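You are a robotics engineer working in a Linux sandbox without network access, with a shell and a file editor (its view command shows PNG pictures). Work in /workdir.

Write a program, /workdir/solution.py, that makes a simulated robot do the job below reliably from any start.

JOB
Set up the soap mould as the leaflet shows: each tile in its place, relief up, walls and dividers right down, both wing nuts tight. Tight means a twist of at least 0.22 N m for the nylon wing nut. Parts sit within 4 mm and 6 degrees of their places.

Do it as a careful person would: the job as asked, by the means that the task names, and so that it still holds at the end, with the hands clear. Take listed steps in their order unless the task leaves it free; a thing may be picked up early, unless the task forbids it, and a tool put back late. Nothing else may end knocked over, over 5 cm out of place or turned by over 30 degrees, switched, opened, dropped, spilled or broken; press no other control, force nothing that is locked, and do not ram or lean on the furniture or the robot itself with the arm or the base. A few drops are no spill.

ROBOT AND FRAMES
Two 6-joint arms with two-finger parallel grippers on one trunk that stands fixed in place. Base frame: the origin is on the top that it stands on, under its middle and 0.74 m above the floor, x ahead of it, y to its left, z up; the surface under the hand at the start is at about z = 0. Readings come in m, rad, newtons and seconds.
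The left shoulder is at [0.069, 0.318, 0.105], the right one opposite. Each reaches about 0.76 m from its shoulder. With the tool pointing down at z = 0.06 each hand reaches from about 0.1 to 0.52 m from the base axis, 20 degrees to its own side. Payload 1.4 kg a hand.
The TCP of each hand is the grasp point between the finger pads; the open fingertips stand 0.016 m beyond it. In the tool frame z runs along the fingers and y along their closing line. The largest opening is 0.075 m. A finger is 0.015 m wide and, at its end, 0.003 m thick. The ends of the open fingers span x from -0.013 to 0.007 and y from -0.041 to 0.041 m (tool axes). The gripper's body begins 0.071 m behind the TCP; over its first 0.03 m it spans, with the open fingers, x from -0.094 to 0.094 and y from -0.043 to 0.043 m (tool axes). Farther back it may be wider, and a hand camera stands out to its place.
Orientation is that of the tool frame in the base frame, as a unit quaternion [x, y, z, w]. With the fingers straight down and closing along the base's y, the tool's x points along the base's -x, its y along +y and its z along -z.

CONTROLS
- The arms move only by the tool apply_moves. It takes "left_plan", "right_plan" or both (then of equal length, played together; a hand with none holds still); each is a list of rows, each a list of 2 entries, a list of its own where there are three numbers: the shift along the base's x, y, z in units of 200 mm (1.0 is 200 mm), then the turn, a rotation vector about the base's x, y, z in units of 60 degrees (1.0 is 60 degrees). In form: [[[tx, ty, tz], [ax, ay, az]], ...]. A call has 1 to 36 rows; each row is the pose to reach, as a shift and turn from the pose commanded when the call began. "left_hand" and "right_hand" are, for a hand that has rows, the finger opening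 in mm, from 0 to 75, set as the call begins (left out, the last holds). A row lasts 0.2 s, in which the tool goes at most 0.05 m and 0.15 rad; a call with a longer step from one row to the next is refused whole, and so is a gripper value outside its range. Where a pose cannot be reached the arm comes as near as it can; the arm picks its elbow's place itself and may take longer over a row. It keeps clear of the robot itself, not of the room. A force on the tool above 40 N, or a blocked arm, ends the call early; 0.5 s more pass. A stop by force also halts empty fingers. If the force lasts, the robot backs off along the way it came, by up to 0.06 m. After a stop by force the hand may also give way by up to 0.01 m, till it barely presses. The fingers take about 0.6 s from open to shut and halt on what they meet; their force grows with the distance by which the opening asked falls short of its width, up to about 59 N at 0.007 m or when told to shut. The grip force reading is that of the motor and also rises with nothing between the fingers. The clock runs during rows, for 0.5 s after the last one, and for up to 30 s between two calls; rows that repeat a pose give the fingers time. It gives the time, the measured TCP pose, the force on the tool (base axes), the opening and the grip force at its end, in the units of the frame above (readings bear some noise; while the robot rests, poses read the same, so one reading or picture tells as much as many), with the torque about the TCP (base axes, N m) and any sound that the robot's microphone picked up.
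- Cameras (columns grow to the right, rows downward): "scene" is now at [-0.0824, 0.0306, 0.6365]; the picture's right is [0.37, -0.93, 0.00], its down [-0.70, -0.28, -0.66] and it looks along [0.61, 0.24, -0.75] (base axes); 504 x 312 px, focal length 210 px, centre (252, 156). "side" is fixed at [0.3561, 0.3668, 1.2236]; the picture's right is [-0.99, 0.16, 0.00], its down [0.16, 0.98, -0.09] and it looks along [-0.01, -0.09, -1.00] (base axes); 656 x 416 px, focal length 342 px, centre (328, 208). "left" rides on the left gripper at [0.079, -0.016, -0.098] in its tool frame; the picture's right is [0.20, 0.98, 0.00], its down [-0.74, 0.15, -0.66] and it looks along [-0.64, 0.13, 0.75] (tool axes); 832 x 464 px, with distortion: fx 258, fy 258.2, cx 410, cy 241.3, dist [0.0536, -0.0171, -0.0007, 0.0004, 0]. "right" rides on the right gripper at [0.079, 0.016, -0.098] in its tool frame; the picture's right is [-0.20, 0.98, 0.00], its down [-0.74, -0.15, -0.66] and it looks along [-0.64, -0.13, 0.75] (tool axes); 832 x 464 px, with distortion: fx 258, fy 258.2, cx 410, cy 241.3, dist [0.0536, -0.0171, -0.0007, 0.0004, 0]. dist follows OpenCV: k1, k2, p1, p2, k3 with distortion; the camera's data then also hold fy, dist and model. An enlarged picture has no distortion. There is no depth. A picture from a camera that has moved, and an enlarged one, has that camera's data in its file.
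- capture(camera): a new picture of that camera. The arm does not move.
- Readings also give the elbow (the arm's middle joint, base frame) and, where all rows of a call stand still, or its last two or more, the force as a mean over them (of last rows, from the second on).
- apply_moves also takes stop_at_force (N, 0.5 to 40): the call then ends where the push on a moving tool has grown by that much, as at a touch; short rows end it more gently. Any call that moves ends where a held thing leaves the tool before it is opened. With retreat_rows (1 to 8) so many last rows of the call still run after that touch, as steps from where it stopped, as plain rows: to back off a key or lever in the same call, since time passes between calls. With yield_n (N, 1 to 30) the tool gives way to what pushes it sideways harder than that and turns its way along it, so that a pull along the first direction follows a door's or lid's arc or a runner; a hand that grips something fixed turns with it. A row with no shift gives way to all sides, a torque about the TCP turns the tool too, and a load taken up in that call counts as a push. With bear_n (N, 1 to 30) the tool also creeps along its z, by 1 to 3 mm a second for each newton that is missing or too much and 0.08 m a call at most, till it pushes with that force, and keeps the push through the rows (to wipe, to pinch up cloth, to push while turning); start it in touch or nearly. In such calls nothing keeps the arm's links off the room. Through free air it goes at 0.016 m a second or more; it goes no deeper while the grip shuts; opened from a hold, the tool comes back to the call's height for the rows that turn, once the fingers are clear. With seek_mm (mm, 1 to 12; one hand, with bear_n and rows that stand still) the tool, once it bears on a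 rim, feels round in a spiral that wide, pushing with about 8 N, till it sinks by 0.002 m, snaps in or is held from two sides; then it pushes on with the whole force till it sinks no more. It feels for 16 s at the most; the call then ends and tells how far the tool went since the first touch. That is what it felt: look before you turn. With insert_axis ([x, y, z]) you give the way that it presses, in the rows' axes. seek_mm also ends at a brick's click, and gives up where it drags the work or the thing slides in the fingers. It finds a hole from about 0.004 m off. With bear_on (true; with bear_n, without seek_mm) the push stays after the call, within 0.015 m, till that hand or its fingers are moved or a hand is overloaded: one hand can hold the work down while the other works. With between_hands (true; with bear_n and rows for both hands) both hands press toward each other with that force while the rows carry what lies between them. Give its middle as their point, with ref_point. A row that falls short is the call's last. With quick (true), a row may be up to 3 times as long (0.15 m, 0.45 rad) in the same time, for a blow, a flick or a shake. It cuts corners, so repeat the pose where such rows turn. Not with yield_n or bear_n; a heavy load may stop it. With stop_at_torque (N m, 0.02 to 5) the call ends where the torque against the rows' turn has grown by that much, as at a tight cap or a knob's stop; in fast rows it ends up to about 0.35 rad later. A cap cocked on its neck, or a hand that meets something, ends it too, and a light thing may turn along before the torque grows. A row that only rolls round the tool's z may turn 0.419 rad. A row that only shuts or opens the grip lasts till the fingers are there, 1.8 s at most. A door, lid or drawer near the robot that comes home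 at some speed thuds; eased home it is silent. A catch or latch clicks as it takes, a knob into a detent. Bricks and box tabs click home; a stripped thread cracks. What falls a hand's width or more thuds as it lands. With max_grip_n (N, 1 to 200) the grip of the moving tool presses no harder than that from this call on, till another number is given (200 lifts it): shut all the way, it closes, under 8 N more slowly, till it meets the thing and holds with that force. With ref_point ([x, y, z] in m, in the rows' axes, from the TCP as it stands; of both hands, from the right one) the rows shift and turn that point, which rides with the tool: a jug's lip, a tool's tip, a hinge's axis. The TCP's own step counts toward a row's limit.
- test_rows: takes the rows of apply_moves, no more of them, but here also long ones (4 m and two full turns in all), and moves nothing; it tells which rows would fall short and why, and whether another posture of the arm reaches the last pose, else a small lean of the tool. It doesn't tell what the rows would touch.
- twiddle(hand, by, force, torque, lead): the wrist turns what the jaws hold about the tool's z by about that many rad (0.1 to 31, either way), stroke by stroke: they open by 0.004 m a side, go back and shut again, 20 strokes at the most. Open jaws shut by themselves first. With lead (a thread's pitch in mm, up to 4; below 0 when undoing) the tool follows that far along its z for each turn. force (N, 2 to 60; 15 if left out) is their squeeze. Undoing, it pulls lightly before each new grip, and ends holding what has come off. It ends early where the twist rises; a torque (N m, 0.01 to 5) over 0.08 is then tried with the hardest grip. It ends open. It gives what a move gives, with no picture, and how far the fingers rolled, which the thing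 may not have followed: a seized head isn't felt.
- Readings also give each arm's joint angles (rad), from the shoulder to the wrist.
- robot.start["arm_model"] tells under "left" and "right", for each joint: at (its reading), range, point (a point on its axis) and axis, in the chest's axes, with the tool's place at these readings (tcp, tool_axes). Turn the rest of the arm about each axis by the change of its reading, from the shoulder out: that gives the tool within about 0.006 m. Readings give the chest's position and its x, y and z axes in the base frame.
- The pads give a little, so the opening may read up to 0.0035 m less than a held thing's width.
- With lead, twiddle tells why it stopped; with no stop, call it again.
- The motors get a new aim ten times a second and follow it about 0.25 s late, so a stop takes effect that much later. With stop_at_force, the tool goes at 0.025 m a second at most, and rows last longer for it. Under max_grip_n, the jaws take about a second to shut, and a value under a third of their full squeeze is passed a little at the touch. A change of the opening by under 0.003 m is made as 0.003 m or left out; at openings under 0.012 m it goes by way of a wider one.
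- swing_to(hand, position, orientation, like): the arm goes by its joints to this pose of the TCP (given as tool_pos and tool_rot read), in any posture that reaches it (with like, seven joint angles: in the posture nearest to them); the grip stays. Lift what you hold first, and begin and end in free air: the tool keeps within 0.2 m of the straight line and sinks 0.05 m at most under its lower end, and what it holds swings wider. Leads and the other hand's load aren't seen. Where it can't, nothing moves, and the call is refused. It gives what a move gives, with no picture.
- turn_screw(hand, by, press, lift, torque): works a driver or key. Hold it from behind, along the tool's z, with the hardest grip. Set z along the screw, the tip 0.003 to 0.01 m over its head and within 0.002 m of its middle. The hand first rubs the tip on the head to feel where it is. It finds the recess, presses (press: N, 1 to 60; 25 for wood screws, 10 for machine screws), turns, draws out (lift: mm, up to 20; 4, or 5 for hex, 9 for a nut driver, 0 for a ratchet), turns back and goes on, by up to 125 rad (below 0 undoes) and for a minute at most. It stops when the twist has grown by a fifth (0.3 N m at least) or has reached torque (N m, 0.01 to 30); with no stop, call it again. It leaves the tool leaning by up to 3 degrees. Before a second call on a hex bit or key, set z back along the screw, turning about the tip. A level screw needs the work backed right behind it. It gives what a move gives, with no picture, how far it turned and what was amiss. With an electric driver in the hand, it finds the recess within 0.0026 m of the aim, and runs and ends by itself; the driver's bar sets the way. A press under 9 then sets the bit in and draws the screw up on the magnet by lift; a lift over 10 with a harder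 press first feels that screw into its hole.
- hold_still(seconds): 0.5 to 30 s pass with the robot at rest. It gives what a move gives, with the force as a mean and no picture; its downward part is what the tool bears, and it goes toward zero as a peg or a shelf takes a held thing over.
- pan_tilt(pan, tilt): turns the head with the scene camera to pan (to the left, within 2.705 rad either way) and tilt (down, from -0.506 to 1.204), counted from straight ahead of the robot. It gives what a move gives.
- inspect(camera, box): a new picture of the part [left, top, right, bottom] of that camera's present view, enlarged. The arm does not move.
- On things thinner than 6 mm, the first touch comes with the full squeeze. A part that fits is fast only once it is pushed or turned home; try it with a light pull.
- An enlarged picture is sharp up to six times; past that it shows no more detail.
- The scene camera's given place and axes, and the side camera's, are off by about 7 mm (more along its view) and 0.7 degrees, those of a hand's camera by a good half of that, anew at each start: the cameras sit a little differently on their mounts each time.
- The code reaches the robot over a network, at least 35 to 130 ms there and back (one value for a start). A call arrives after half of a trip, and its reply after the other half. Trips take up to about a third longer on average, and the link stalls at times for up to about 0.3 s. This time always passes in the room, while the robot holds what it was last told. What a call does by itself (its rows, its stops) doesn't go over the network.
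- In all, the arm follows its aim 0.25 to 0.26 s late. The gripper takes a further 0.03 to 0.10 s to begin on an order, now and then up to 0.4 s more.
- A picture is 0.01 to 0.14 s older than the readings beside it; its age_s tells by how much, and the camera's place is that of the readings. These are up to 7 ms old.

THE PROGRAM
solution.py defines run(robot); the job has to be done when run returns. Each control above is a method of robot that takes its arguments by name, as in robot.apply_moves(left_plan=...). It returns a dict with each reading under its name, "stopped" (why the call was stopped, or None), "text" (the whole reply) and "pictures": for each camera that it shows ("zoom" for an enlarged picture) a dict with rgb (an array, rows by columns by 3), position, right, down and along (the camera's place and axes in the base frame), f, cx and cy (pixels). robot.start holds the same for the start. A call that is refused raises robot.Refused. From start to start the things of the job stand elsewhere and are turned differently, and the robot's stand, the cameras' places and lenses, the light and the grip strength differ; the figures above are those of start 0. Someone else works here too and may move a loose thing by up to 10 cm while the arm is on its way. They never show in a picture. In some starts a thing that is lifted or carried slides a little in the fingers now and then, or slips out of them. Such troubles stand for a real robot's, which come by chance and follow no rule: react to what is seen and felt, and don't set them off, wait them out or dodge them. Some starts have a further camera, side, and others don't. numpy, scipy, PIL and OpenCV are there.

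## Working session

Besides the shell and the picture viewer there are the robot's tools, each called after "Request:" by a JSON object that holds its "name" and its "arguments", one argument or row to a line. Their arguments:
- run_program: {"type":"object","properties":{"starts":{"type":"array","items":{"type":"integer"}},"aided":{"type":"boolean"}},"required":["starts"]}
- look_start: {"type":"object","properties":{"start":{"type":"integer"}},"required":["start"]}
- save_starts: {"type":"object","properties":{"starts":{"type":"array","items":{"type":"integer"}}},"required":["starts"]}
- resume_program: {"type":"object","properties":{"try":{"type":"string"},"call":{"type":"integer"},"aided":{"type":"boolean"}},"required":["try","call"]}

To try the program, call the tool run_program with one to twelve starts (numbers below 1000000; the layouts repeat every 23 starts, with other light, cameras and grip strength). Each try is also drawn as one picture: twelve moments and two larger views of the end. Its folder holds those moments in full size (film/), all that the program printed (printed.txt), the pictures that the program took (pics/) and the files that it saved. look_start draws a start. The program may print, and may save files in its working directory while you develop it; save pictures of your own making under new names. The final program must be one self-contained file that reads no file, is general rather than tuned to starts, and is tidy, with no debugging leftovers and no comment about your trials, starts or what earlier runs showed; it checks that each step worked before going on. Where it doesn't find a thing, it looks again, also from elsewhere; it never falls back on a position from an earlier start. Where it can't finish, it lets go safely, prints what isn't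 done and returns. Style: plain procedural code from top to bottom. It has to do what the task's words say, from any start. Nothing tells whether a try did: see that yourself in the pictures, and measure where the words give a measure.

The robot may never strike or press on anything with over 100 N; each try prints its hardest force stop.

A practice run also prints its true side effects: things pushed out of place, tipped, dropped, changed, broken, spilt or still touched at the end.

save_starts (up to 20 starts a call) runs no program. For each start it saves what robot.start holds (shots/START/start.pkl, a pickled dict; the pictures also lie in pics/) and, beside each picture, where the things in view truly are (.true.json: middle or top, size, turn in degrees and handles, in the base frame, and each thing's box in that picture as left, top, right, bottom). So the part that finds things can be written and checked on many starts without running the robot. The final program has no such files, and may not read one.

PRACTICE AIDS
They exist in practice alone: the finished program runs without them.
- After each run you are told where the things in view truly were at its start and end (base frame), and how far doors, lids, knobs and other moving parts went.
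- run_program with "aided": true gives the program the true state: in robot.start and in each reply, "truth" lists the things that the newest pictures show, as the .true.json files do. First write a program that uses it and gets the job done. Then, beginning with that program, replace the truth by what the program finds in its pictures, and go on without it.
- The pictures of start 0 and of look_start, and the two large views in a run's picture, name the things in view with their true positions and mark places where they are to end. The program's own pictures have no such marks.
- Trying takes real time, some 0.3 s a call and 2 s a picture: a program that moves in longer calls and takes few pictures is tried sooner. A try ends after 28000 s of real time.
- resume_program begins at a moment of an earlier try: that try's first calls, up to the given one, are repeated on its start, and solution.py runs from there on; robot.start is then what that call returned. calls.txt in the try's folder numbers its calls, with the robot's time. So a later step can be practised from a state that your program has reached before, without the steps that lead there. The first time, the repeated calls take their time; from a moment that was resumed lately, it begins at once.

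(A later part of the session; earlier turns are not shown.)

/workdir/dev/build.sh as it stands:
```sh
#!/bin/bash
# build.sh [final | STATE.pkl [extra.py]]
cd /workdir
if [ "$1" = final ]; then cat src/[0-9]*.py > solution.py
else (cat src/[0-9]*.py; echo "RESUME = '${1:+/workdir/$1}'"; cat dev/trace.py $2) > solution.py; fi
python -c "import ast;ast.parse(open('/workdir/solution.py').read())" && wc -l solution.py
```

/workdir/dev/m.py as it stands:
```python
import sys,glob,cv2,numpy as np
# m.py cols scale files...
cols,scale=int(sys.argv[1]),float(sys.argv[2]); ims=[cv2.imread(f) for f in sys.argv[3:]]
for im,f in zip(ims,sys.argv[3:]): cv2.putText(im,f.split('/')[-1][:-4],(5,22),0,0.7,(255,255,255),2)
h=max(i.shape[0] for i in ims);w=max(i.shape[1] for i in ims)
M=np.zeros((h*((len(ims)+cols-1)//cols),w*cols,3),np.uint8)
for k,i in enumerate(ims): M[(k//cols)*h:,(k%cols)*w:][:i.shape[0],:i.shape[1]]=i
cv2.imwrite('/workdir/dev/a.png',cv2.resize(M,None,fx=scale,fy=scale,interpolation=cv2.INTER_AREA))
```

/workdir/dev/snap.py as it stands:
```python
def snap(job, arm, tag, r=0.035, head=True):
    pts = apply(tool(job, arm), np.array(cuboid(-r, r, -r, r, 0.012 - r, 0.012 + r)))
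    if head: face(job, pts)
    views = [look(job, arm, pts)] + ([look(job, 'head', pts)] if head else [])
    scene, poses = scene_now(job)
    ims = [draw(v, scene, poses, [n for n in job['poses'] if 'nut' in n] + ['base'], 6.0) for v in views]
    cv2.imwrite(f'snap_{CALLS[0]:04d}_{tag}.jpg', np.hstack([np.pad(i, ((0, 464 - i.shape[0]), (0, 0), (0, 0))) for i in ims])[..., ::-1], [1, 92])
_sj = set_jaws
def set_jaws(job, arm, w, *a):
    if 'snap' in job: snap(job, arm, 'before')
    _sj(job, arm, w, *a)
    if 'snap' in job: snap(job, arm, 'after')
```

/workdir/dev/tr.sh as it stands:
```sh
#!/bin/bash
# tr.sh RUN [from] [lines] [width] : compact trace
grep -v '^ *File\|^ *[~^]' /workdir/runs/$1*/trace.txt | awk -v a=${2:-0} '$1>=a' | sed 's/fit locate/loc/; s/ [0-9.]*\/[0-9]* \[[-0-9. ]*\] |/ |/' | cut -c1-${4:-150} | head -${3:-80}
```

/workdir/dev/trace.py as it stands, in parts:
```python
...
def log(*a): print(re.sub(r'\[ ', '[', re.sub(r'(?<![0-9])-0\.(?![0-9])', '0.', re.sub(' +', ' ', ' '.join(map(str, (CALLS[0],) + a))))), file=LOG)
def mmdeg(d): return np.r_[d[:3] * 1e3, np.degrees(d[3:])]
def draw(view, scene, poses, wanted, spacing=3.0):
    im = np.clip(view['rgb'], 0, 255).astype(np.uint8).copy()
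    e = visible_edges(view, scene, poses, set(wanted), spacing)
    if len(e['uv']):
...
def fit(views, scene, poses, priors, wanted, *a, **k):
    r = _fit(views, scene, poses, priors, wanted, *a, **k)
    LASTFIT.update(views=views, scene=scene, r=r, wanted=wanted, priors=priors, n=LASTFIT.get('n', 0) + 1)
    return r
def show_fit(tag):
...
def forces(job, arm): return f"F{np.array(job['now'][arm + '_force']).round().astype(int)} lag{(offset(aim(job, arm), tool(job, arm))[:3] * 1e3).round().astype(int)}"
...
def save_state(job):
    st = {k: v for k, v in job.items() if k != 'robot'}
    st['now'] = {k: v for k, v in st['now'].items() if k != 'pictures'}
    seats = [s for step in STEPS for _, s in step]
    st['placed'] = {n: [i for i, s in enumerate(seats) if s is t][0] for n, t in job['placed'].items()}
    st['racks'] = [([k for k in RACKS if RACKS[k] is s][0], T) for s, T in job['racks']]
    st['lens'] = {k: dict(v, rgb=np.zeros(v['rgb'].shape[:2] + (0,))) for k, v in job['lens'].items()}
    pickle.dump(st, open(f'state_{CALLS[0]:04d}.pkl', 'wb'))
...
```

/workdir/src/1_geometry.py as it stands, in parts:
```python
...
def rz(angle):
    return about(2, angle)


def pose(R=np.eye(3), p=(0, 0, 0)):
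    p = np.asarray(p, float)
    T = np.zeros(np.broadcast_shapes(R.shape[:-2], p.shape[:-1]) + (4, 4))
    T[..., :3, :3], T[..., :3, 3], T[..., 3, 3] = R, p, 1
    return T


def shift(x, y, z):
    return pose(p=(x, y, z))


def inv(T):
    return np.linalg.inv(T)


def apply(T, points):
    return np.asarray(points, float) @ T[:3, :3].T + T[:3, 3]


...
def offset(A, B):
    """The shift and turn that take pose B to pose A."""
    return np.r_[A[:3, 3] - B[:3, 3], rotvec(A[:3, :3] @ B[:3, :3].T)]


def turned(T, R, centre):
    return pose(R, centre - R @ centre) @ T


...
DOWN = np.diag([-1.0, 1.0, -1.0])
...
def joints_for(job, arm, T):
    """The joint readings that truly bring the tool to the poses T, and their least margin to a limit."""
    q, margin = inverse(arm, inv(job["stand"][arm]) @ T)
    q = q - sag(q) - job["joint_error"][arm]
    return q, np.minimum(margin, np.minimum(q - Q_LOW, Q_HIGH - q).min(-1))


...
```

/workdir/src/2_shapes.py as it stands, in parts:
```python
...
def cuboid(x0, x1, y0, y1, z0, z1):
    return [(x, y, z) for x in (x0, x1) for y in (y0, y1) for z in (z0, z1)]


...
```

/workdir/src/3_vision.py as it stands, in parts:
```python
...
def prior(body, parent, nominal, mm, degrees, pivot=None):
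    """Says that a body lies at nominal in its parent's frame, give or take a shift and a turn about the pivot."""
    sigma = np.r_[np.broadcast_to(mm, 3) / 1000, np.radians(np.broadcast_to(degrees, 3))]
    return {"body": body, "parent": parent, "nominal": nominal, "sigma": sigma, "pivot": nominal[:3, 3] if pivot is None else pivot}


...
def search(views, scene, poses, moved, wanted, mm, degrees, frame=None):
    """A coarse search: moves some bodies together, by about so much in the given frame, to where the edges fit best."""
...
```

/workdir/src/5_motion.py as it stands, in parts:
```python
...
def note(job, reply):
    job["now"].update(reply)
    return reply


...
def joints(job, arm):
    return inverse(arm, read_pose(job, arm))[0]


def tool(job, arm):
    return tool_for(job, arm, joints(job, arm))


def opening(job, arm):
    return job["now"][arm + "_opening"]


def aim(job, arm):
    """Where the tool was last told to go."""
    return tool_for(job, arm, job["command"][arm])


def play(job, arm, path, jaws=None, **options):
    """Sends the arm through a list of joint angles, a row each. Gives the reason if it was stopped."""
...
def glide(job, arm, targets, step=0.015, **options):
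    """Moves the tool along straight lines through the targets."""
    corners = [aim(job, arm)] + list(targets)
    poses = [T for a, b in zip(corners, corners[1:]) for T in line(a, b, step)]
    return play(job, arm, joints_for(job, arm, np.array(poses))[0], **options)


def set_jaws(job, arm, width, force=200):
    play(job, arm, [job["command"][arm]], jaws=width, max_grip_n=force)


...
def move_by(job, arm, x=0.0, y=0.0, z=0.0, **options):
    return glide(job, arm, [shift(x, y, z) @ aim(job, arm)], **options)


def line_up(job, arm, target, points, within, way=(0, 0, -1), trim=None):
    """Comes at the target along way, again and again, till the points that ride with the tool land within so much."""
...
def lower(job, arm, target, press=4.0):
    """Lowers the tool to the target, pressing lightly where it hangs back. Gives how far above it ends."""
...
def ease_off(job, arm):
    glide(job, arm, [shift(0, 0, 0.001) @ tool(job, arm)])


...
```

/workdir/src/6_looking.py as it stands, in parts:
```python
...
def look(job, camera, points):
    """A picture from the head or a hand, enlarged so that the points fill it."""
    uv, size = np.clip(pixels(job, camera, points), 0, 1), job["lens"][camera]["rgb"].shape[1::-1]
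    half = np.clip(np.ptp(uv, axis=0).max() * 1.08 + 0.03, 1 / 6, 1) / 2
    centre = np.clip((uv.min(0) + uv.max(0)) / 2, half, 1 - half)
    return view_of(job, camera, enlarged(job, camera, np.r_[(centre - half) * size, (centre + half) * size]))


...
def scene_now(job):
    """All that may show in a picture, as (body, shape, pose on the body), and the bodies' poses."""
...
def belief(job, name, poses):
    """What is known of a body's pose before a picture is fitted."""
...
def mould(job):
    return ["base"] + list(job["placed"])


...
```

View /workdir/dev/a.png

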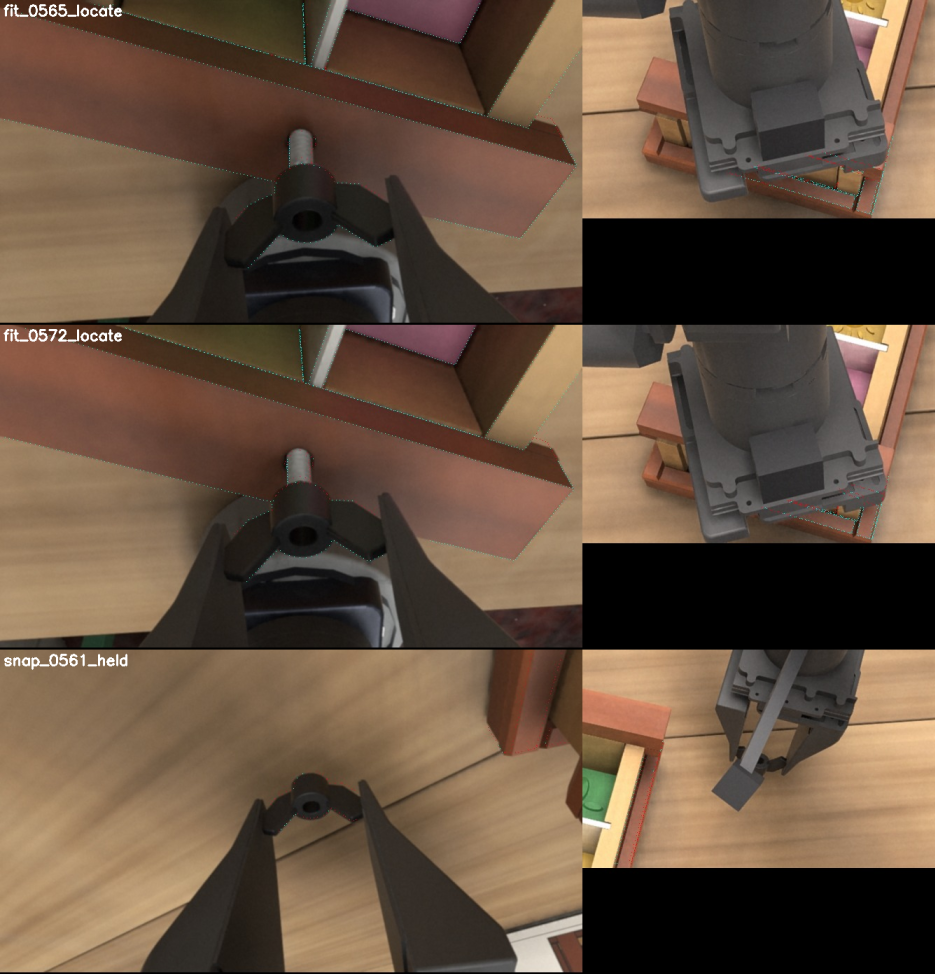

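```bash
cd /workdir; cat > dev/x.py <<'E'
exec(open('/workdir/dev/snap.py').read())
def status(job, arm, tag):
    n = tool(job, arm) @ job['held']['in_hand']
    log(tag, mmdeg(offset(n, job['goal'])), forces(job, arm), 'T', np.round(np.array(job['now'][arm + '_wrist_torque']) * 100), f"open {opening(job, arm) * 1e3:.1f}")
def turn_about(job, arm, angle, **k):
    T, c = aim(job, arm), job['goal'][:3, 3]
    n = int(abs(angle) / 0.13) + 1
    return play(job, arm, joints_for(job, arm, np.array([turned(T, rz(-angle * i / n), c) for i in range(1, n + 1)]))[0], **k)
def EXPERIMENT(job):
    name, arm, goal = 'nut 2', 'right', job['goal']
    target = goal @ inv(job['held']['in_hand'])
    line_up(job, arm, shift(0, 0, 0.015) @ target, apply(shift(0, 0, 0.015) @ goal, [[0, 0, 0]]), 0.0003)
    status(job, arm, 'lined')
    lower(job, arm, shift(0, 0, 0.005) @ target)
    status(job, arm, 'lowered'); snap(job, arm, 'low', 0.025, False)
    for i in range(6):
        turn_about(job, arm, np.pi / 6); status(job, arm, f'turn {i}')
    snap(job, arm, 'turned', 0.025, False)
    for i in range(5):
        move_by(job, arm, z=0.003); status(job, arm, 'lift')
    snap(job, arm, 'lifted', 0.025, False)
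E
dev/build.sh runs/024_start25/state_0572.pkl dev/x.py
```

```text
1918 solution.py
```

Request:
{"name": "resume_program", "arguments": {
  "try": "024_start25",
  "call": 572
}}

```text
start 25: the program ran to its end; ended at 880 s after 21 calls; force stops 0; side effects: mould nut1 is still touched; picture: runs/025_start25/film.png
truly, at the start (base frame, m): mould base middle [0.234, -0.049, 0.047], turned 159.0 degrees; flower tile middle [0.346, -0.232, 0.007], turned 176.0 degrees; sun tile middle [0.51, -0.32, 0.007], turned 21.0 degrees; leaf tile middle [0.326, -0.542, 0.007], turned -146.0 degrees; leaf tile middle [0.476, -0.223, 0.007], turned -1.0 degrees; sun tile middle [0.244, -0.232, 0.007], turned 173.0 degrees; flower tile middle [0.41, -0.413, 0.007], turned -35.0 degrees; long divider middle [0.356, 0.271, 0.03], turned 0.0 degrees; side wall middle [0.376, 0.128, 0.025], turned -4.0 degrees; end block middle [0.18, -0.379, 0.025], turned -21.0 degrees; short divider middle [0.286, 0.319, 0.03], turned 0.0 degrees; clamp cleat middle [0.171, 0.406, 0.012], turned -59.0 degrees; side wall middle [0.365, 0.202, 0.025], turned -11.0 degrees; end block middle [0.53, -0.533, 0.025], turned 20.0 degrees; short divider middle [0.426, 0.319, 0.03], turned 0.0 degrees; clamp cleat middle [0.374, 0.416, 0.012], turned -82.0 degrees
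truly, at the end (base frame, m): mould base middle [0.233, -0.05, 0.047], turned 159.0 degrees; flower tile middle [0.155, -0.048, 0.025], turned 159.0 degrees; sun tile middle [0.223, -0.074, 0.025], turned -21.0 degrees; leaf tile middle [0.175, 0.001, 0.025], turned -21.0 degrees; leaf tile middle [0.291, -0.101, 0.025], turned -21.0 degrees; sun tile middle [0.243, -0.024, 0.025], turned -21.0 degrees; flower tile middle [0.311, -0.051, 0.025], turned 159.0 degrees; long divider middle [0.233, -0.05, 0.043], turned -21.0 degrees; side wall middle [0.211, -0.104, 0.043], turned 159.0 degrees; end block middle [0.119, -0.005, 0.043], turned 159.0 degrees; short divider middle [0.198, -0.037, 0.043], turned -111.0 degrees; clamp cleat middle [0.348, -0.094, 0.07], turned -21.0 degrees; side wall middle [0.254, 0.006, 0.043], turned -21.0 degrees; end block middle [0.348, -0.094, 0.043], turned -21.0 degrees; short divider middle [0.266, -0.064, 0.043], turned -111.0 degrees; clamp cleat middle [0.118, -0.005, 0.07], turned 158.0 degrees
```

```bash
cd /workdir; dev/tr.sh 025 0 40 220; python dev/m.py 3 0.6 runs/025_start25/snap*.jpg
```

```text
573 TEXT apply_moves right joints allow a turn about the tool's z of: [4.189, -0.175]
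574 TEXT apply_moves right joints allow a turn about the tool's z of: [4.189, -0.175]
577 line_up [0. -0.2 -2.1 -0.1 -0.1 0.1] F[0 2 0] lag[0 -1 2]
577 lined [0.1 -0.2 12.9 -0.1 -0.1 0.1] F[0 2 0] lag[0 -1 2] T [0. 2. -2.] open 36.7
579 lower [0. -0.5 2.8 0.1 -0.2 0.1] z 112.9 F[0 2 7] lag[-1 0 -5]
579 lowered [0.1 -0.4 7.8 0.1 -0.2 0.1] F[0 2 7] lag[-1 0 -5] T [-8. 12. 0.] open 36.7
581 turn 0 [0.6 -0.5 7.8 0.9 -0.3 -29.5] F[0 0 2] lag[-1 1 -5] T [-1. 1. 1.] open 36.7
582 turn 1 [0.4 0.1 7.6 1.1 -0.5 -59.2] F[-1 -3 2] lag[-1 0 -4] T [5. 2. 5.] open 36.7
583 turn 2 [0.8 0.1 7.6 1.1 -0.4 -89. ] F[0 -2 0] lag[-1 1 -5] T [-1. 0. 1.] open 36.7
584 turn 3 [1. 0.2 7.7 1. -0.3 -119.1] F[0 -2 2] lag[-1 1 -5] T [5. 0. 7.] open 36.7
585 turn 4 [1.4 0.4 7.7 0.7 -0.4 -149.1] F[1 1 6] lag[-1 0 -5] T [3. -3. 5.] open 36.7
586 turn 5 [1.4 0.2 7.5 0.3 -0.8 -178.7] F[1 1 6] lag[-1 0 -4] T [4. -13. 3.] open 36.7
588 lift [1.7 -0.2 7.7 0.3 -0.8 -178.8] F[-1 0 1] lag[-1 1 -2] T [1. -9. 3.] open 36.7
589 lift [1.8 -0.4 7.8 0.3 -1. -178.9] F[1 -1 0] lag[-1 1 1] T [-4. -5. 2.] open 36.7
590 lift [1.6 -0.4 7.9 0.3 -0.9 -179.2] F[0 -1 -1] lag[-1 1 4] T [-1. -2. 1.] open 36.7
591 lift [1.6 -0.8 10.9 0.3 -1.1 -179.3] F[0 0 0] lag[-1 1 4] T [1. -1. 3.] open 36.7
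592 lift [1.6 -0.9 13. 0.3 -1.1 -179.3] F[-1 -1 -1] lag[-1 1 5] T [2. -4. 0.] open 36.7
593 end real=34
```

View /workdir/dev/a.png

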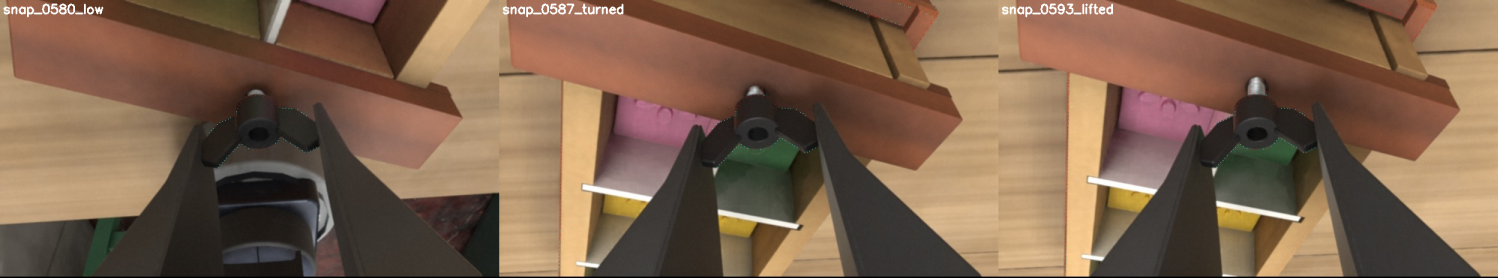

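```bash
cd /workdir; cat > dev/nutx.py <<'E'
exec(open('/workdir/dev/snap.py').read())
def status(job, arm, tag):
    n = tool(job, arm) @ job['in_hand']
    log(tag, mmdeg(offset(n, job['goal'])), forces(job, arm), 'T', np.round(np.array(job['now'][arm + '_wrist_torque']) * 100), f"open {opening(job, arm) * 1e3:.1f} q6 {joints(job, arm)[5]:.2f}")
def turn_about(job, arm, angle, **k):
    T, c = aim(job, arm), job['goal'][:3, 3]
    n = int(abs(angle) / 0.13) + 1
    return play(job, arm, joints_for(job, arm, np.array([turned(T, rz(-angle * i / n), c) for i in range(1, n + 1)]))[0], **k)
def twiddle(job, arm, **k):
    r = note(job, job['robot'].twiddle(hand=arm, **k)); job['command'][arm] = joints(job, arm)
    log({a: b for a, b in r.items() if a not in job['robot'].start and a != 'text'}, [l for l in r['text'].split('\n') if l.split(':')[0] not in job['robot'].start], r['time'])
E
cat dev/nutx.py - > dev/x.py <<'E'
def EXPERIMENT(job):
    name, arm, goal = 'nut 2', 'right', job['goal']
    job['in_hand'] = job['held']['in_hand']
    target = goal @ inv(job['held']['in_hand'])
    line_up(job, arm, shift(0, 0, 0.015) @ target, apply(shift(0, 0, 0.015) @ goal, [[0, 0, 0]]), 0.0003)
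    lower(job, arm, shift(0, 0, 0.005) @ target)
    status(job, arm, 'lowered'); save_state(job); log(job['now']['time'])
    for i in range(3):
        twiddle(job, arm, by=6.3, force=15, lead=1)
        status(job, arm, 'twiddled'); snap(job, arm, 'tw', 0.025, False)
E
dev/build.sh runs/024_start25/state_0572.pkl dev/x.py
```

```text
1918 solution.py
```

Request:
{"name": "resume_program", "arguments": {
  "try": "024_start25",
  "call": 572
}}

```text
start 25: the program ran to its end; ended at 970 s after 13 calls; force stops 0; side effects: mould nut1 is still touched; picture: runs/026_start25/film.png
truly, at the start (base frame, m): mould base middle [0.234, -0.049, 0.047], turned 159.0 degrees; flower tile middle [0.346, -0.232, 0.007], turned 176.0 degrees; sun tile middle [0.51, -0.32, 0.007], turned 21.0 degrees; leaf tile middle [0.326, -0.542, 0.007], turned -146.0 degrees; leaf tile middle [0.476, -0.223, 0.007], turned -1.0 degrees; sun tile middle [0.244, -0.232, 0.007], turned 173.0 degrees; flower tile middle [0.41, -0.413, 0.007], turned -35.0 degrees; long divider middle [0.356, 0.271, 0.03], turned 0.0 degrees; side wall middle [0.376, 0.128, 0.025], turned -4.0 degrees; end block middle [0.18, -0.379, 0.025], turned -21.0 degrees; short divider middle [0.286, 0.319, 0.03], turned 0.0 degrees; clamp cleat middle [0.171, 0.406, 0.012], turned -59.0 degrees; side wall middle [0.365, 0.202, 0.025], turned -11.0 degrees; end block middle [0.53, -0.533, 0.025], turned 20.0 degrees; short divider middle [0.426, 0.319, 0.03], turned 0.0 degrees; clamp cleat middle [0.374, 0.416, 0.012], turned -82.0 degrees
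truly, at the end (base frame, m): mould base middle [0.233, -0.05, 0.047], turned 159.0 degrees; flower tile middle [0.155, -0.048, 0.025], turned 159.0 degrees; sun tile middle [0.223, -0.075, 0.025], turned -21.0 degrees; leaf tile middle [0.174, 0.001, 0.025], turned -21.0 degrees; leaf tile middle [0.291, -0.101, 0.025], turned -21.0 degrees; sun tile middle [0.243, -0.025, 0.025], turned -21.0 degrees; flower tile middle [0.311, -0.051, 0.025], turned 159.0 degrees; long divider middle [0.232, -0.05, 0.043], turned -21.0 degrees; side wall middle [0.212, -0.104, 0.043], turned 159.0 degrees; end block middle [0.118, -0.005, 0.043], turned 159.0 degrees; short divider middle [0.198, -0.036, 0.043], turned -111.0 degrees; clamp cleat middle [0.348, -0.094, 0.07], turned -21.0 degrees; side wall middle [0.254, 0.005, 0.043], turned -21.0 degrees; end block middle [0.348, -0.094, 0.043], turned -21.0 degrees; short divider middle [0.266, -0.063, 0.043], turned -111.0 degrees; clamp cleat middle [0.118, -0.004, 0.07], turned 162.0 degrees
```

```bash
cd /workdir; dev/tr.sh 026 0 40 420; python dev/m.py 3 0.6 runs/026_start25/snap*.jpg
```

```text
573 TEXT apply_moves right joints allow a turn about the tool's z of: [4.189, -0.175]
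574 TEXT apply_moves right joints allow a turn about the tool's z of: [4.189, -0.175]
577 line_up [0.3 -0.2 -1.7 -0.1 -0.1 -0.3] F[0 2 1] lag[0 -1 0]
579 lower [0.5 -0.5 2.7 0.2 -0.3 -0.1] z 112.8 F[0 2 5] lag[-1 -1 -6]
579 lowered [0.6 -0.4 7.7 0.2 -0.3 -0.1] F[0 2 5] lag[-1 -1 -6] T [-3. 6. -3.] open 36.7 q6 -1.87
579 867.2
580 TEXT twiddle fingers rolled: 6.301
580 TEXT twiddle strokes: 3
580 {'left_mean force': [-0.02, -0.05, 0.01], 'right_mean force': [0.68, 1.52, 0.15], 'fingers rolled': 6.301, 'strokes': 3} ['left_mean force: [-0.02, -0.05, 0.01]', 'right_mean force: [0.68, 1.52, 0.15]', 'fingers rolled: 6.301', 'strokes: 3'] 900.6
580 twiddled [-4.8 -6. -1.4 -21.5 -7.2 -177.2] F[1 2 0] lag[0 0 0] T [0. -2. 0.] open 74.9 q6 0.99
582 TEXT twiddle fingers rolled: 6.301
582 TEXT twiddle strokes: 3
582 {'left_mean force': [0.0, -0.07, 0.09], 'right_mean force': [0.43, 1.36, 1.02], 'fingers rolled': 6.301, 'strokes': 3} ['left_mean force: [0.0, -0.07, 0.09]', 'right_mean force: [0.43, 1.36, 1.02]', 'fingers rolled: 6.301', 'strokes: 3'] 949.2
582 twiddled [-5.4 -3.7 -2.9 -21.8 -6.1 -174.9] F[1 3 2] lag[0 0 0] T [1. 1. 2.] open 74.6 q6 0.95
584 STOPPED twiddle the grip shut on nothing
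584 {'left_mean force': [0.01, -0.17, 0.22], 'right_mean force': [1.22, 0.14, 2.41], 'fingers rolled': 0.314, 'strokes': 1} ['left_mean force: [0.01, -0.17, 0.22]', 'right_mean force: [1.22, 0.14, 2.41]', 'fingers rolled: 0.314', 'strokes: 1'] 970.4
584 twiddled [-1.7 -1.7 -1.8 16.5 5. 143.4] F[0 0 2] lag[0 0 0] T [22. -5. 1.] open 14.4 q6 1.61
585 end real=98
```

View /workdir/dev/a.png

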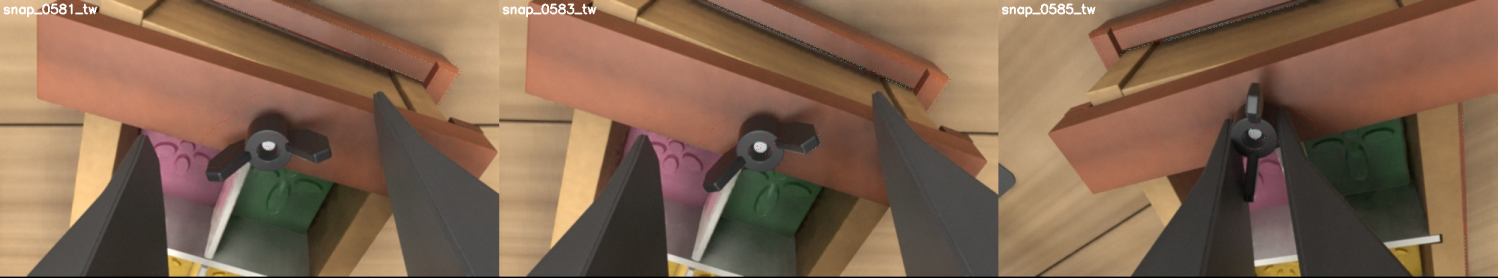

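```bash
cd /workdir; cat >> dev/nutx.py <<'E'
def measure(job, arm, name, guess):
    view = look(job, arm, apply(job['goal'], np.array(cuboid(-35, 35, -35, 35, -10, 30)) / 1000))
    held, job['held'] = job['held'], None
    job['poses'][name] = guess
    scene, poses = scene_now(job)
    bodies = mould(job)
    r = fit([view], scene, poses, [belief(job, b, poses) for b in [arm] + bodies], set(bodies))
    poses = r['poses']
    poses = search([view], scene, poses, [name], {name}, (0.3, 0.3, 3), (0.5, 0.5, 15))
    on = inv(poses['base']) @ poses[name]
    nominal = pose(rz(np.arctan2(on[1, 0], on[0, 0])), np.r_[job['on_base'][:2, 3], on[2, 3]])
    r = fit([view], scene, poses, [belief(job, b, poses) for b in [arm] + bodies] + [prior(name, 'base', nominal, (0.3, 0.3, 4), (2, 2, 10))], set(bodies + [name]))
    show_fit('nut')
    log('nut at', mmdeg(offset(inv(r['poses']['base']) @ r['poses'][name], job['on_base'])))
    job['held'] = held
    return r['poses'][name]
E
cat dev/nutx.py - > dev/x.py <<'E'
def EXPERIMENT(job):
    name, arm, goal = 'nut 2', 'right', job['goal']
    log(job['now']['time'])
    for i in range(8):
        turn_about(job, arm, np.pi, stop_at_torque=0.2); status(job, arm, f'turned {i}')
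        set_jaws(job, arm, 0.052)
        nut = measure(job, arm, name, tool(job, arm) @ job['in_hand'])
        turn_about(job, arm, -np.pi); status(job, arm, f'back')
        set_jaws(job, arm, 0, 15)
        save_state(job)
    log(job['now']['time'])
E
dev/build.sh runs/026_start25/state_0579.pkl dev/x.py
```

```text
1935 solution.py
```

Request:
{"name": "resume_program", "arguments": {
  "try": "026_start25",
  "call": 579
}}

```text
start 25: the program ran to its end; ended at 989 s after 40 calls; force stops 0; side effects: mould nut1 is still touched; picture: runs/027_start25/film.png
truly, at the start (base frame, m): mould base middle [0.234, -0.049, 0.047], turned 159.0 degrees; flower tile middle [0.346, -0.232, 0.007], turned 176.0 degrees; sun tile middle [0.51, -0.32, 0.007], turned 21.0 degrees; leaf tile middle [0.326, -0.542, 0.007], turned -146.0 degrees; leaf tile middle [0.476, -0.223, 0.007], turned -1.0 degrees; sun tile middle [0.244, -0.232, 0.007], turned 173.0 degrees; flower tile middle [0.41, -0.413, 0.007], turned -35.0 degrees; long divider middle [0.356, 0.271, 0.03], turned 0.0 degrees; side wall middle [0.376, 0.128, 0.025], turned -4.0 degrees; end block middle [0.18, -0.379, 0.025], turned -21.0 degrees; short divider middle [0.286, 0.319, 0.03], turned 0.0 degrees; clamp cleat middle [0.171, 0.406, 0.012], turned -59.0 degrees; side wall middle [0.365, 0.202, 0.025], turned -11.0 degrees; end block middle [0.53, -0.533, 0.025], turned 20.0 degrees; short divider middle [0.426, 0.319, 0.03], turned 0.0 degrees; clamp cleat middle [0.374, 0.416, 0.012], turned -82.0 degrees
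truly, at the end (base frame, m): mould base middle [0.232, -0.051, 0.047], turned 159.0 degrees; flower tile middle [0.154, -0.05, 0.025], turned 159.0 degrees; sun tile middle [0.223, -0.076, 0.025], turned -21.0 degrees; leaf tile middle [0.173, 0.0, 0.025], turned -21.0 degrees; leaf tile middle [0.291, -0.102, 0.025], turned -21.0 degrees; sun tile middle [0.242, -0.026, 0.025], turned -21.0 degrees; flower tile middle [0.31, -0.052, 0.025], turned 159.0 degrees; long divider middle [0.231, -0.051, 0.043], turned -21.0 degrees; side wall middle [0.211, -0.106, 0.043], turned 159.0 degrees; end block middle [0.117, -0.008, 0.043], turned 159.0 degrees; short divider middle [0.197, -0.039, 0.043], turned -111.0 degrees; clamp cleat middle [0.348, -0.094, 0.07], turned -20.0 degrees; side wall middle [0.253, 0.005, 0.043], turned -21.0 degrees; end block middle [0.348, -0.094, 0.043], turned -20.0 degrees; short divider middle [0.265, -0.064, 0.043], turned -111.0 degrees; clamp cleat middle [0.117, -0.007, 0.07], turned 159.0 degrees
```

```bash
cd /workdir; dev/tr.sh 027 0 70 150 | grep -v set_jaws; python dev/m.py 4 0.45 runs/027_start25/fit*.jpg
```

```text
579 867.2
580 turned 0 [1.1 0.1 7.6 0.2 -0.1 -179. ] F[0 -1 5] lag[-1 1 -6] T [6. -12. 4.] open 36.7 q6 1.11
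582 fit nut x2 right | nut 2 0.69/102 [-0.2 -0.5 2.2 -3.1 2.8 2.8]
582 nut at [-0.2 -0.5 6.2 -4.4 -4.8 -176.8]
583 back [0.2 2.4 0.9 0.2 -0.2 -0.3] F[1 3 1] lag[-1 -3 1] T [1. 0. 3.] open 51.8 q6 -1.86
585 turned 1 [0.8 -0.6 -0.3 0. -1.5 -178.9] F[0 0 1] lag[0 1 2] T [0. -2. 6.] open 37.4 q6 1.11
587 fit nut x2 right | nut 2 0.60/103 [-0.3 -0.5 1.5 -2.8 1.6 5.9]
587 nut at [-0.3 -0.5 5.9 -2.5 -4.2 -174.1]
588 back [0.4 2.2 -0.6 -0.1 -0.1 0. ] F[0 1 -1] lag[-1 -3 2] T [0. -5. -1.] open 52.3 q6 -1.87
590 turned 2 [0.9 -0.3 -0.9 0. -1.7 -178.8] F[1 1 1] lag[0 1 3] T [5. 1. 5.] open 37.4 q6 1.11
592 fit nut x2 right | nut 2 0.60/102 [-0.1 -0.5 1.6 -2.7 1.1 4.2]
592 nut at [-0.1 -0.5 5.4 -1.9 -3.9 -171.9]
593 back [0.6 2.3 0.3 0. -0.2 -0.3] F[0 3 0] lag[-1 -3 1] T [3. -2. 1.] open 52.3 q6 -1.87
595 turned 3 [1.2 -0.3 -1.1 0.3 -1.3 -179.2] F[1 0 1] lag[-1 1 3] T [0. 0. 7.] open 37.2 q6 1.11
597 fit nut x2 right | nut 2 0.60/98 [-0.1 -0.4 0.9 -2.4 0.8 3.1]
597 nut at [-0.1 -0.4 4.9 -1.4 -3.4 -169.6]
598 back [0.1 3.1 -0.6 0. -0.1 -0.3] F[0 2 1] lag[-1 -4 2] T [1. -1. -2.] open 52.3 q6 -1.86
600 turned 4 [1.1 -0.1 -1.5 -0.2 -1.5 -179.1] F[0 -1 0] lag[-1 1 3] T [1. -4. 9.] open 37.2 q6 1.11
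602 fit nut x2 right | nut 2 0.59/102 [0. -0.3 1.6 -0.9 0.5 3.2]
602 nut at [0. -0.3 4.5 -0.8 -1.2 -166.6]
603 back [1.3 1.8 0. 0. -0.2 -0.3] F[0 2 -1] lag[-2 -3 2] T [-1. -1. -1.] open 52.3 q6 -1.87
605 turned 5 [0.8 0. -0.5 0.2 -1.5 -178.8] F[1 1 2] lag[0 1 2] T [-2. 1. 5.] open 37.0 q6 1.11
607 fit nut x2 right | nut 2 0.66/100 [0.1 -0.3 1. -0.7 0. 2.8]
607 nut at [0.1 -0.3 4. -0.1 -1. -162.7]
608 back [1.1 2.4 0.1 0. 0. -0.4] F[0 0 1] lag[-2 -3 2] T [1. -2. -4.] open 52.1 q6 -1.87
610 STOPPED apply_moves stopped in row 21 (right hand): the held thing left the tool; the commanded pose is now the measured one
610 TEXT apply_moves stopped in row 21 (right hand): the held thing left the tool; the commanded pose is now the measured one
610 turned 6 [5.4 1.4 -0.5 1.1 -1.3 -149. ] F[0 0 0] lag[0 0 0] T [2. -4. 3.] open 26.2 q6 0.60
612 fit nut x2 right | nut 2 0.69/83 [0.2 -0.2 5.5 -2.4 -1.8 -4.3]
612 nut at [0.2 -0.2 3.5 -0.2 -3.4 -102.5]
613 back [1.4 -12.6 -1.3 -1.2 -0.4 9.8] F[0 2 1] lag[2 -4 1] T [2. 1. -3.] open 52.3 q6 -2.05
615 turned 7 [1.8 -0.9 -1.9 0.6 -4. -169.3] F[2 -2 2] lag[-5 16 2] T [10. 8. 6.] open 13.4 q6 0.95
617 fit nut x2 right | nut 2 0.02/56 [0. 0. 0.8 0.1 0. 0.2]
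617 nut at [0. 0. -5.7 0. 0.1 -179.7]
618 back [1.9 -13.1 -1.3 -1.2 -0.2 9.6] F[0 1 0] lag[1 -4 1] T [2. 5. -4.] open 52.3 q6 -2.05
619 988.8
619 end real=114
```

View /workdir/dev/a.png

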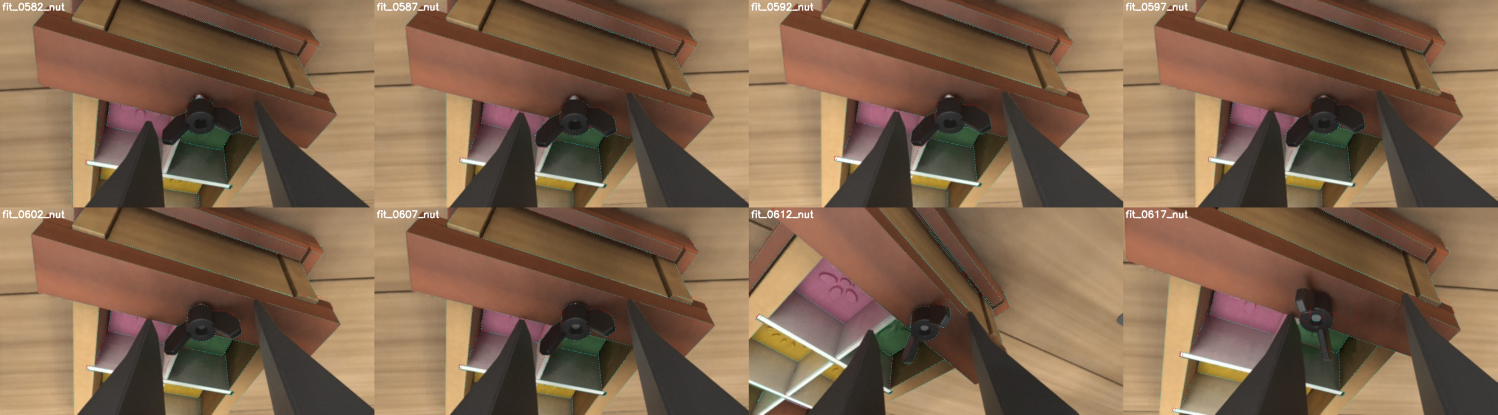

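```bash
cd /workdir; for d in runs/010_* runs/012_*; do echo $d $(stat -c %y $d/solution.py | cut -c12-19) $(ls -tr $d/pics/*.png | head -1 | xargs stat -c %y | cut -c12-19) $(stat -c %y $d/calls.txt | cut -c12-19) $(tail -1 $d/trace.txt 2>/dev/null| cut -c1-60); done; tail -12 runs/027_start25/calls.txt | cut -c1-150
```

```text
runs/010_start23 05:48:49 00:00:00 00:00:00
runs/010_start25 05:48:35 00:00:00 00:00:00
runs/010_start28 05:48:49 00:00:00 00:00:00
runs/010_start35 05:48:35 00:00:00 00:00:00
runs/010_start42 05:48:35 00:00:00 00:00:00
runs/010_start44 05:48:35 00:00:00 00:00:00
runs/012_start25 06:04:49 00:00:00 00:00:00 [148] end real=122
runs/012_start28 06:04:50 00:00:00 00:00:00 [91] end real=76
runs/012_start35 06:04:49 00:00:00 00:00:00 [148] end real=124
608 954.4 s apply_moves
609 956.1 s apply_moves
610 960.8 s apply_moves
611 961.7 s apply_moves
612 961.9 s inspect
613 968.3 s apply_moves
614 971.6 s apply_moves
615 978.0 s apply_moves
616 979.0 s apply_moves
617 979.0 s inspect
618 985.4 s apply_moves
619 988.8 s apply_moves
```

```bash
cd /workdir; cat >> dev/nutx.py <<'E'
def key_pose(centre, yaw, lean=np.eye(3)):
    R = lean @ rz(yaw) @ DOWN
    return pose(R, centre - R @ [-0.003, 0, 0.016])
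def sweep(job, arm, centre, a, b, lean=np.eye(3), wait=0, **k):
    n = int(abs(b - a) / 0.13) + 1
    path = joints_for(job, arm, np.array([key_pose(centre, y, lean) for y in np.linspace(a, b, n + 1)]))[0]
    return play(job, arm, [path[0]] * wait + list(path[1:]), **k)
def kstatus(job, arm, tag, centre):
    T = tool(job, arm); M = T[:3, :3] @ DOWN
    log(tag, (apply(T, [-0.003, 0, 0.016]) - centre) * 1e3, f"yaw {np.degrees(np.arctan2(M[1, 0], M[0, 0])):.1f} lagyaw {np.degrees(offset(aim(job, arm), T)[5]):.1f}", f"F{np.array(job['now'][arm + '_force']).round().astype(int)}", 'T', np.round(np.array(job['now'][arm + '_wrist_torque']) * 100), f"open {opening(job, arm) * 1e3:.1f} {job['now'][arm + '_finger_force']} q6 {joints(job, arm)[5]:.2f} t {job['now']['time']}")
E
cat dev/nutx.py - > dev/x.py <<'E'
def EXPERIMENT(job):
    name, arm, goal = 'nut 2', 'right', job['goal']
    ease_off(job, arm); set_jaws(job, arm, 0.054)
    nut = measure(job, arm, name, tool(job, arm) @ job['in_hand']); job['held'] = None
    M = tool(job, arm)[:3, :3] @ DOWN; yaw = np.arctan2(M[1, 0], M[0, 0])
    centre = goal[:3, 3] + [0, 0, 0.009]
    glide(job, arm, [key_pose(centre, yaw)]); kstatus(job, arm, 'at', centre)
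    sweep(job, arm, centre, yaw, yaw - np.pi / 2); kstatus(job, arm, 'q', centre)
    a = yaw - np.pi / 2
    for i in range(6):
        b = yaw - np.pi - 0.3
        sweep(job, arm, centre, a, b, wait=4, jaws=0.019); kstatus(job, arm, f'turned {i}', centre)
        if i < 1: snap(job, arm, 'paddle', 0.025, False)
        set_jaws(job, arm, 0.054)
        M = rz(b + 0.55) @ rz(np.pi * 0)
        nut = measure(job, arm, name, pose(M, nut[:3, 3]))
        a = b + np.pi
        sweep(job, arm, centre, b, a); kstatus(job, arm, 'back', centre)
    job['yaw'] = a; job['nut'] = nut
E
dev/build.sh runs/026_start25/state_0579.pkl dev/x.py
```

```text
1953 solution.py
```

Request:
{"name": "resume_program", "arguments": {
  "try": "026_start25",
  "call": 579
}}

```text
start 25: the program ran to its end; ended at 956 s after 30 calls; force stops 0; side effects: none; picture: runs/028_start25/film.png
truly, at the start (base frame, m): mould base middle [0.234, -0.049, 0.047], turned 159.0 degrees; flower tile middle [0.346, -0.232, 0.007], turned 176.0 degrees; sun tile middle [0.51, -0.32, 0.007], turned 21.0 degrees; leaf tile middle [0.326, -0.542, 0.007], turned -146.0 degrees; leaf tile middle [0.476, -0.223, 0.007], turned -1.0 degrees; sun tile middle [0.244, -0.232, 0.007], turned 173.0 degrees; flower tile middle [0.41, -0.413, 0.007], turned -35.0 degrees; long divider middle [0.356, 0.271, 0.03], turned 0.0 degrees; side wall middle [0.376, 0.128, 0.025], turned -4.0 degrees; end block middle [0.18, -0.379, 0.025], turned -21.0 degrees; short divider middle [0.286, 0.319, 0.03], turned 0.0 degrees; clamp cleat middle [0.171, 0.406, 0.012], turned -59.0 degrees; side wall middle [0.365, 0.202, 0.025], turned -11.0 degrees; end block middle [0.53, -0.533, 0.025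], turned 20.0 degrees; short divider middle [0.426, 0.319, 0.03], turned 0.0 degrees; clamp cleat middle [0.374, 0.416, 0.012], turned -82.0 degrees
truly, at the end (base frame, m): mould base middle [0.233, -0.05, 0.047], turned 159.0 degrees; flower tile middle [0.155, -0.048, 0.025], turned 159.0 degrees; sun tile middle [0.223, -0.074, 0.025], turned -21.0 degrees; leaf tile middle [0.174, 0.002, 0.025], turned -21.0 degrees; leaf tile middle [0.291, -0.101, 0.025], turned -21.0 degrees; sun tile middle [0.243, -0.024, 0.025], turned -21.0 degrees; flower tile middle [0.311, -0.051, 0.025], turned 159.0 degrees; long divider middle [0.232, -0.05, 0.043], turned -21.0 degrees; side wall middle [0.211, -0.104, 0.043], turned 159.0 degrees; end block middle [0.118, -0.005, 0.043], turned 159.0 degrees; short divider middle [0.198, -0.037, 0.043], turned -111.0 degrees; clamp cleat middle [0.348, -0.094, 0.07], turned -21.0 degrees; side wall middle [0.254, 0.006, 0.043], turned -21.0 degrees; end block middle [0.348, -0.094, 0.043], turned -21.0 degrees; short divider middle [0.266, -0.063, 0.043], turned -111.0 degrees; clamp cleat middle [0.118, -0.005, 0.07], turned 158.0 degrees
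```

```bash
cd /workdir; dev/tr.sh 028 0 70 150 | grep -v set_jaws; python dev/m.py 4 0.45 runs/028_start25/snap*.jpg runs/028_start25/fit*.jpg
```

```text
582 fit nut x2 right | nut 2 0.64/97 [0.2 0.3 1.1 1.8 -3.4 -1. ]
582 nut at [0.2 0.3 6.1 1.8 -3.5 -0.5]
583 at [-0.1 0.9 -0.7] yaw -170.9 lagyaw -0.1 F[0 2 2] T [-7. 5. 3.] open 53.8 0.2 q6 -1.82 t 870.5
584 q [-2.4 -0.4 -0.5] yaw 99.8 lagyaw -0.8 F[-1 -2 -1] T [-2. -1. 0.] open 53.8 0.0 q6 -0.33 t 873.6
585 turned 0 [3. 1.3 -0.6] yaw -7.3 lagyaw -0.9 F[0 1 2] T [1. -1. 6.] open 19.2 1.4 q6 1.36 t 878.2
588 fit nut x2 right | nut 2 0.64/86 [0. 0. 2.3 1.4 0.4 -1.3]
588 nut at [0. 0. 6. 1.4 -1. 105. ]
589 back [0.4 0.7 -1.6] yaw 171.4 lagyaw 0.4 F[0 2 1] T [-2. 0. -2.] open 54.0 0.1 q6 -1.50 t 885.9
590 turned 1 [2.8 1.5 -1.8] yaw -7.6 lagyaw -0.6 F[2 2 2] T [4. 3. 10.] open 19.4 1.9 q6 1.36 t 892.4
592 fit nut x2 right | nut 2 0.56/90 [0. 0.2 -0.1 2.5 0.4 0.4]
592 nut at [0. 0.2 5.4 2.1 -2. 106. ]
593 back [0.7 1.7 -1.3] yaw 171.1 lagyaw 0.7 F[1 2 1] T [-4. 0. -5.] open 54.5 0.0 q6 -1.49 t 899.8
594 turned 2 [3. 1.9 -1.1] yaw -7.2 lagyaw -1.0 F[1 1 1] T [1. -3. 8.] open 19.2 1.0 q6 1.35 t 906.6
596 fit nut x2 right | nut 2 0.60/86 [0. 0.1 0.7 1.8 0.5 -0.5]
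596 nut at [0. 0.1 5. 1.7 -1.4 105.7]
597 back [0.5 -0.4 -2.2] yaw 171.3 lagyaw 0.5 F[0 3 0] T [-2. -3. -3.] open 54.2 0.0 q6 -1.50 t 913.9
598 turned 3 [2.7 1.6 -0.3] yaw -7.3 lagyaw -0.9 F[0 0 1] T [3. 2. 6.] open 19.2 1.2 q6 1.36 t 920.5
600 fit nut x2 right | nut 2 0.56/87 [0. 0.2 0.3 2.4 0.4 -0.1]
600 nut at [0. 0.2 4.4 2. -1.9 106.1]
601 back [2.8 1. -0.8] yaw 171.2 lagyaw 0.6 F[0 4 1] T [-2. 0. -2.] open 54.2 0.1 q6 -1.50 t 927.9
602 turned 4 [2.3 1.6 -1.1] yaw -7.3 lagyaw -0.9 F[0 0 0] T [3. 1. 8.] open 18.7 2.0 q6 1.36 t 934.4
604 fit nut x2 right | nut 2 0.60/88 [0. 0.1 0.6 1.5 0. -1.2]
604 nut at [0. 0.1 3.8 1.1 -1.4 104.3]
605 back [2.1 0.4 -1.5] yaw 171.2 lagyaw 0.6 F[1 2 0] T [0. -1. -2.] open 53.8 0.0 q6 -1.50 t 941.8
606 turned 5 [2.1 1.7 -1.2] yaw -7.3 lagyaw -0.9 F[1 0 1] T [2. 3. 6.] open 19.0 1.7 q6 1.36 t 948.3
608 fit nut x2 right | nut 2 0.65/82 [-0.1 0.1 1.3 1.8 0.2 -1. ]
608 nut at [-0.1 0.1 3.4 1.4 -1.5 105.6]
609 back [1.8 0. -2. ] yaw 171.1 lagyaw 0.7 F[1 3 1] T [-2. -1. 0.] open 54.0 0.0 q6 -1.50 t 955.7
609 end real=75
```

View /workdir/dev/a.png

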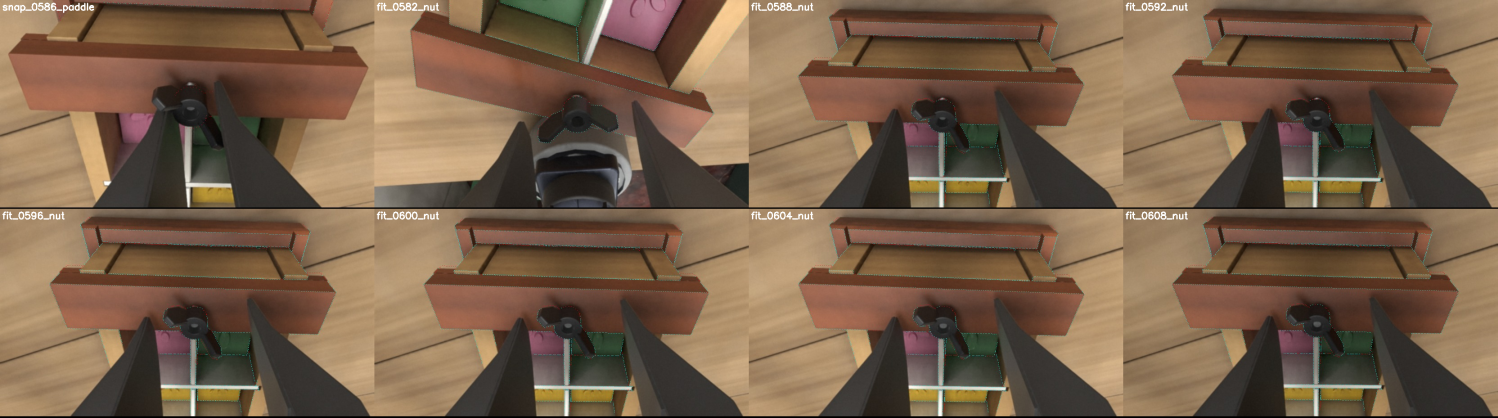

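```bash
cd /workdir; cat dev/nutx.py - > dev/x.py <<'E'
def EXPERIMENT(job):
    name, arm, goal = 'nut 2', 'right', job['goal']
    centre = goal[:3, 3] + [0, 0, 0.009]
    a = job['yaw']; b = a - np.pi; nut = job['nut']
    for i in range(5):
        sweep(job, arm, centre, a, b, wait=4, jaws=0.019); kstatus(job, arm, f'turned {i}', centre)
        sweep(job, arm, centre, b, a, wait=4, jaws=0.054)
    nut = measure(job, arm, name, shift(0, 0, -0.0025) @ nut); job['nut'] = nut
    save_state(job)
    for i in range(4):
        set_jaws(job, arm, 0.019)
        ys = np.linspace(a, b, 13)
        for y0, y1 in zip(ys, ys[1:]):
            sweep(job, arm, centre, y0, y1); kstatus(job, arm, f'step {i}', centre)
            if job['now'][arm + '_wrist_torque'][2] > 1.3: return
        sweep(job, arm, centre, b, a, wait=4, jaws=0.054)
        nut = measure(job, arm, name, nut)
E
dev/build.sh runs/028_start25/state_0609.pkl dev/x.py
```

```text
1951 solution.py
```

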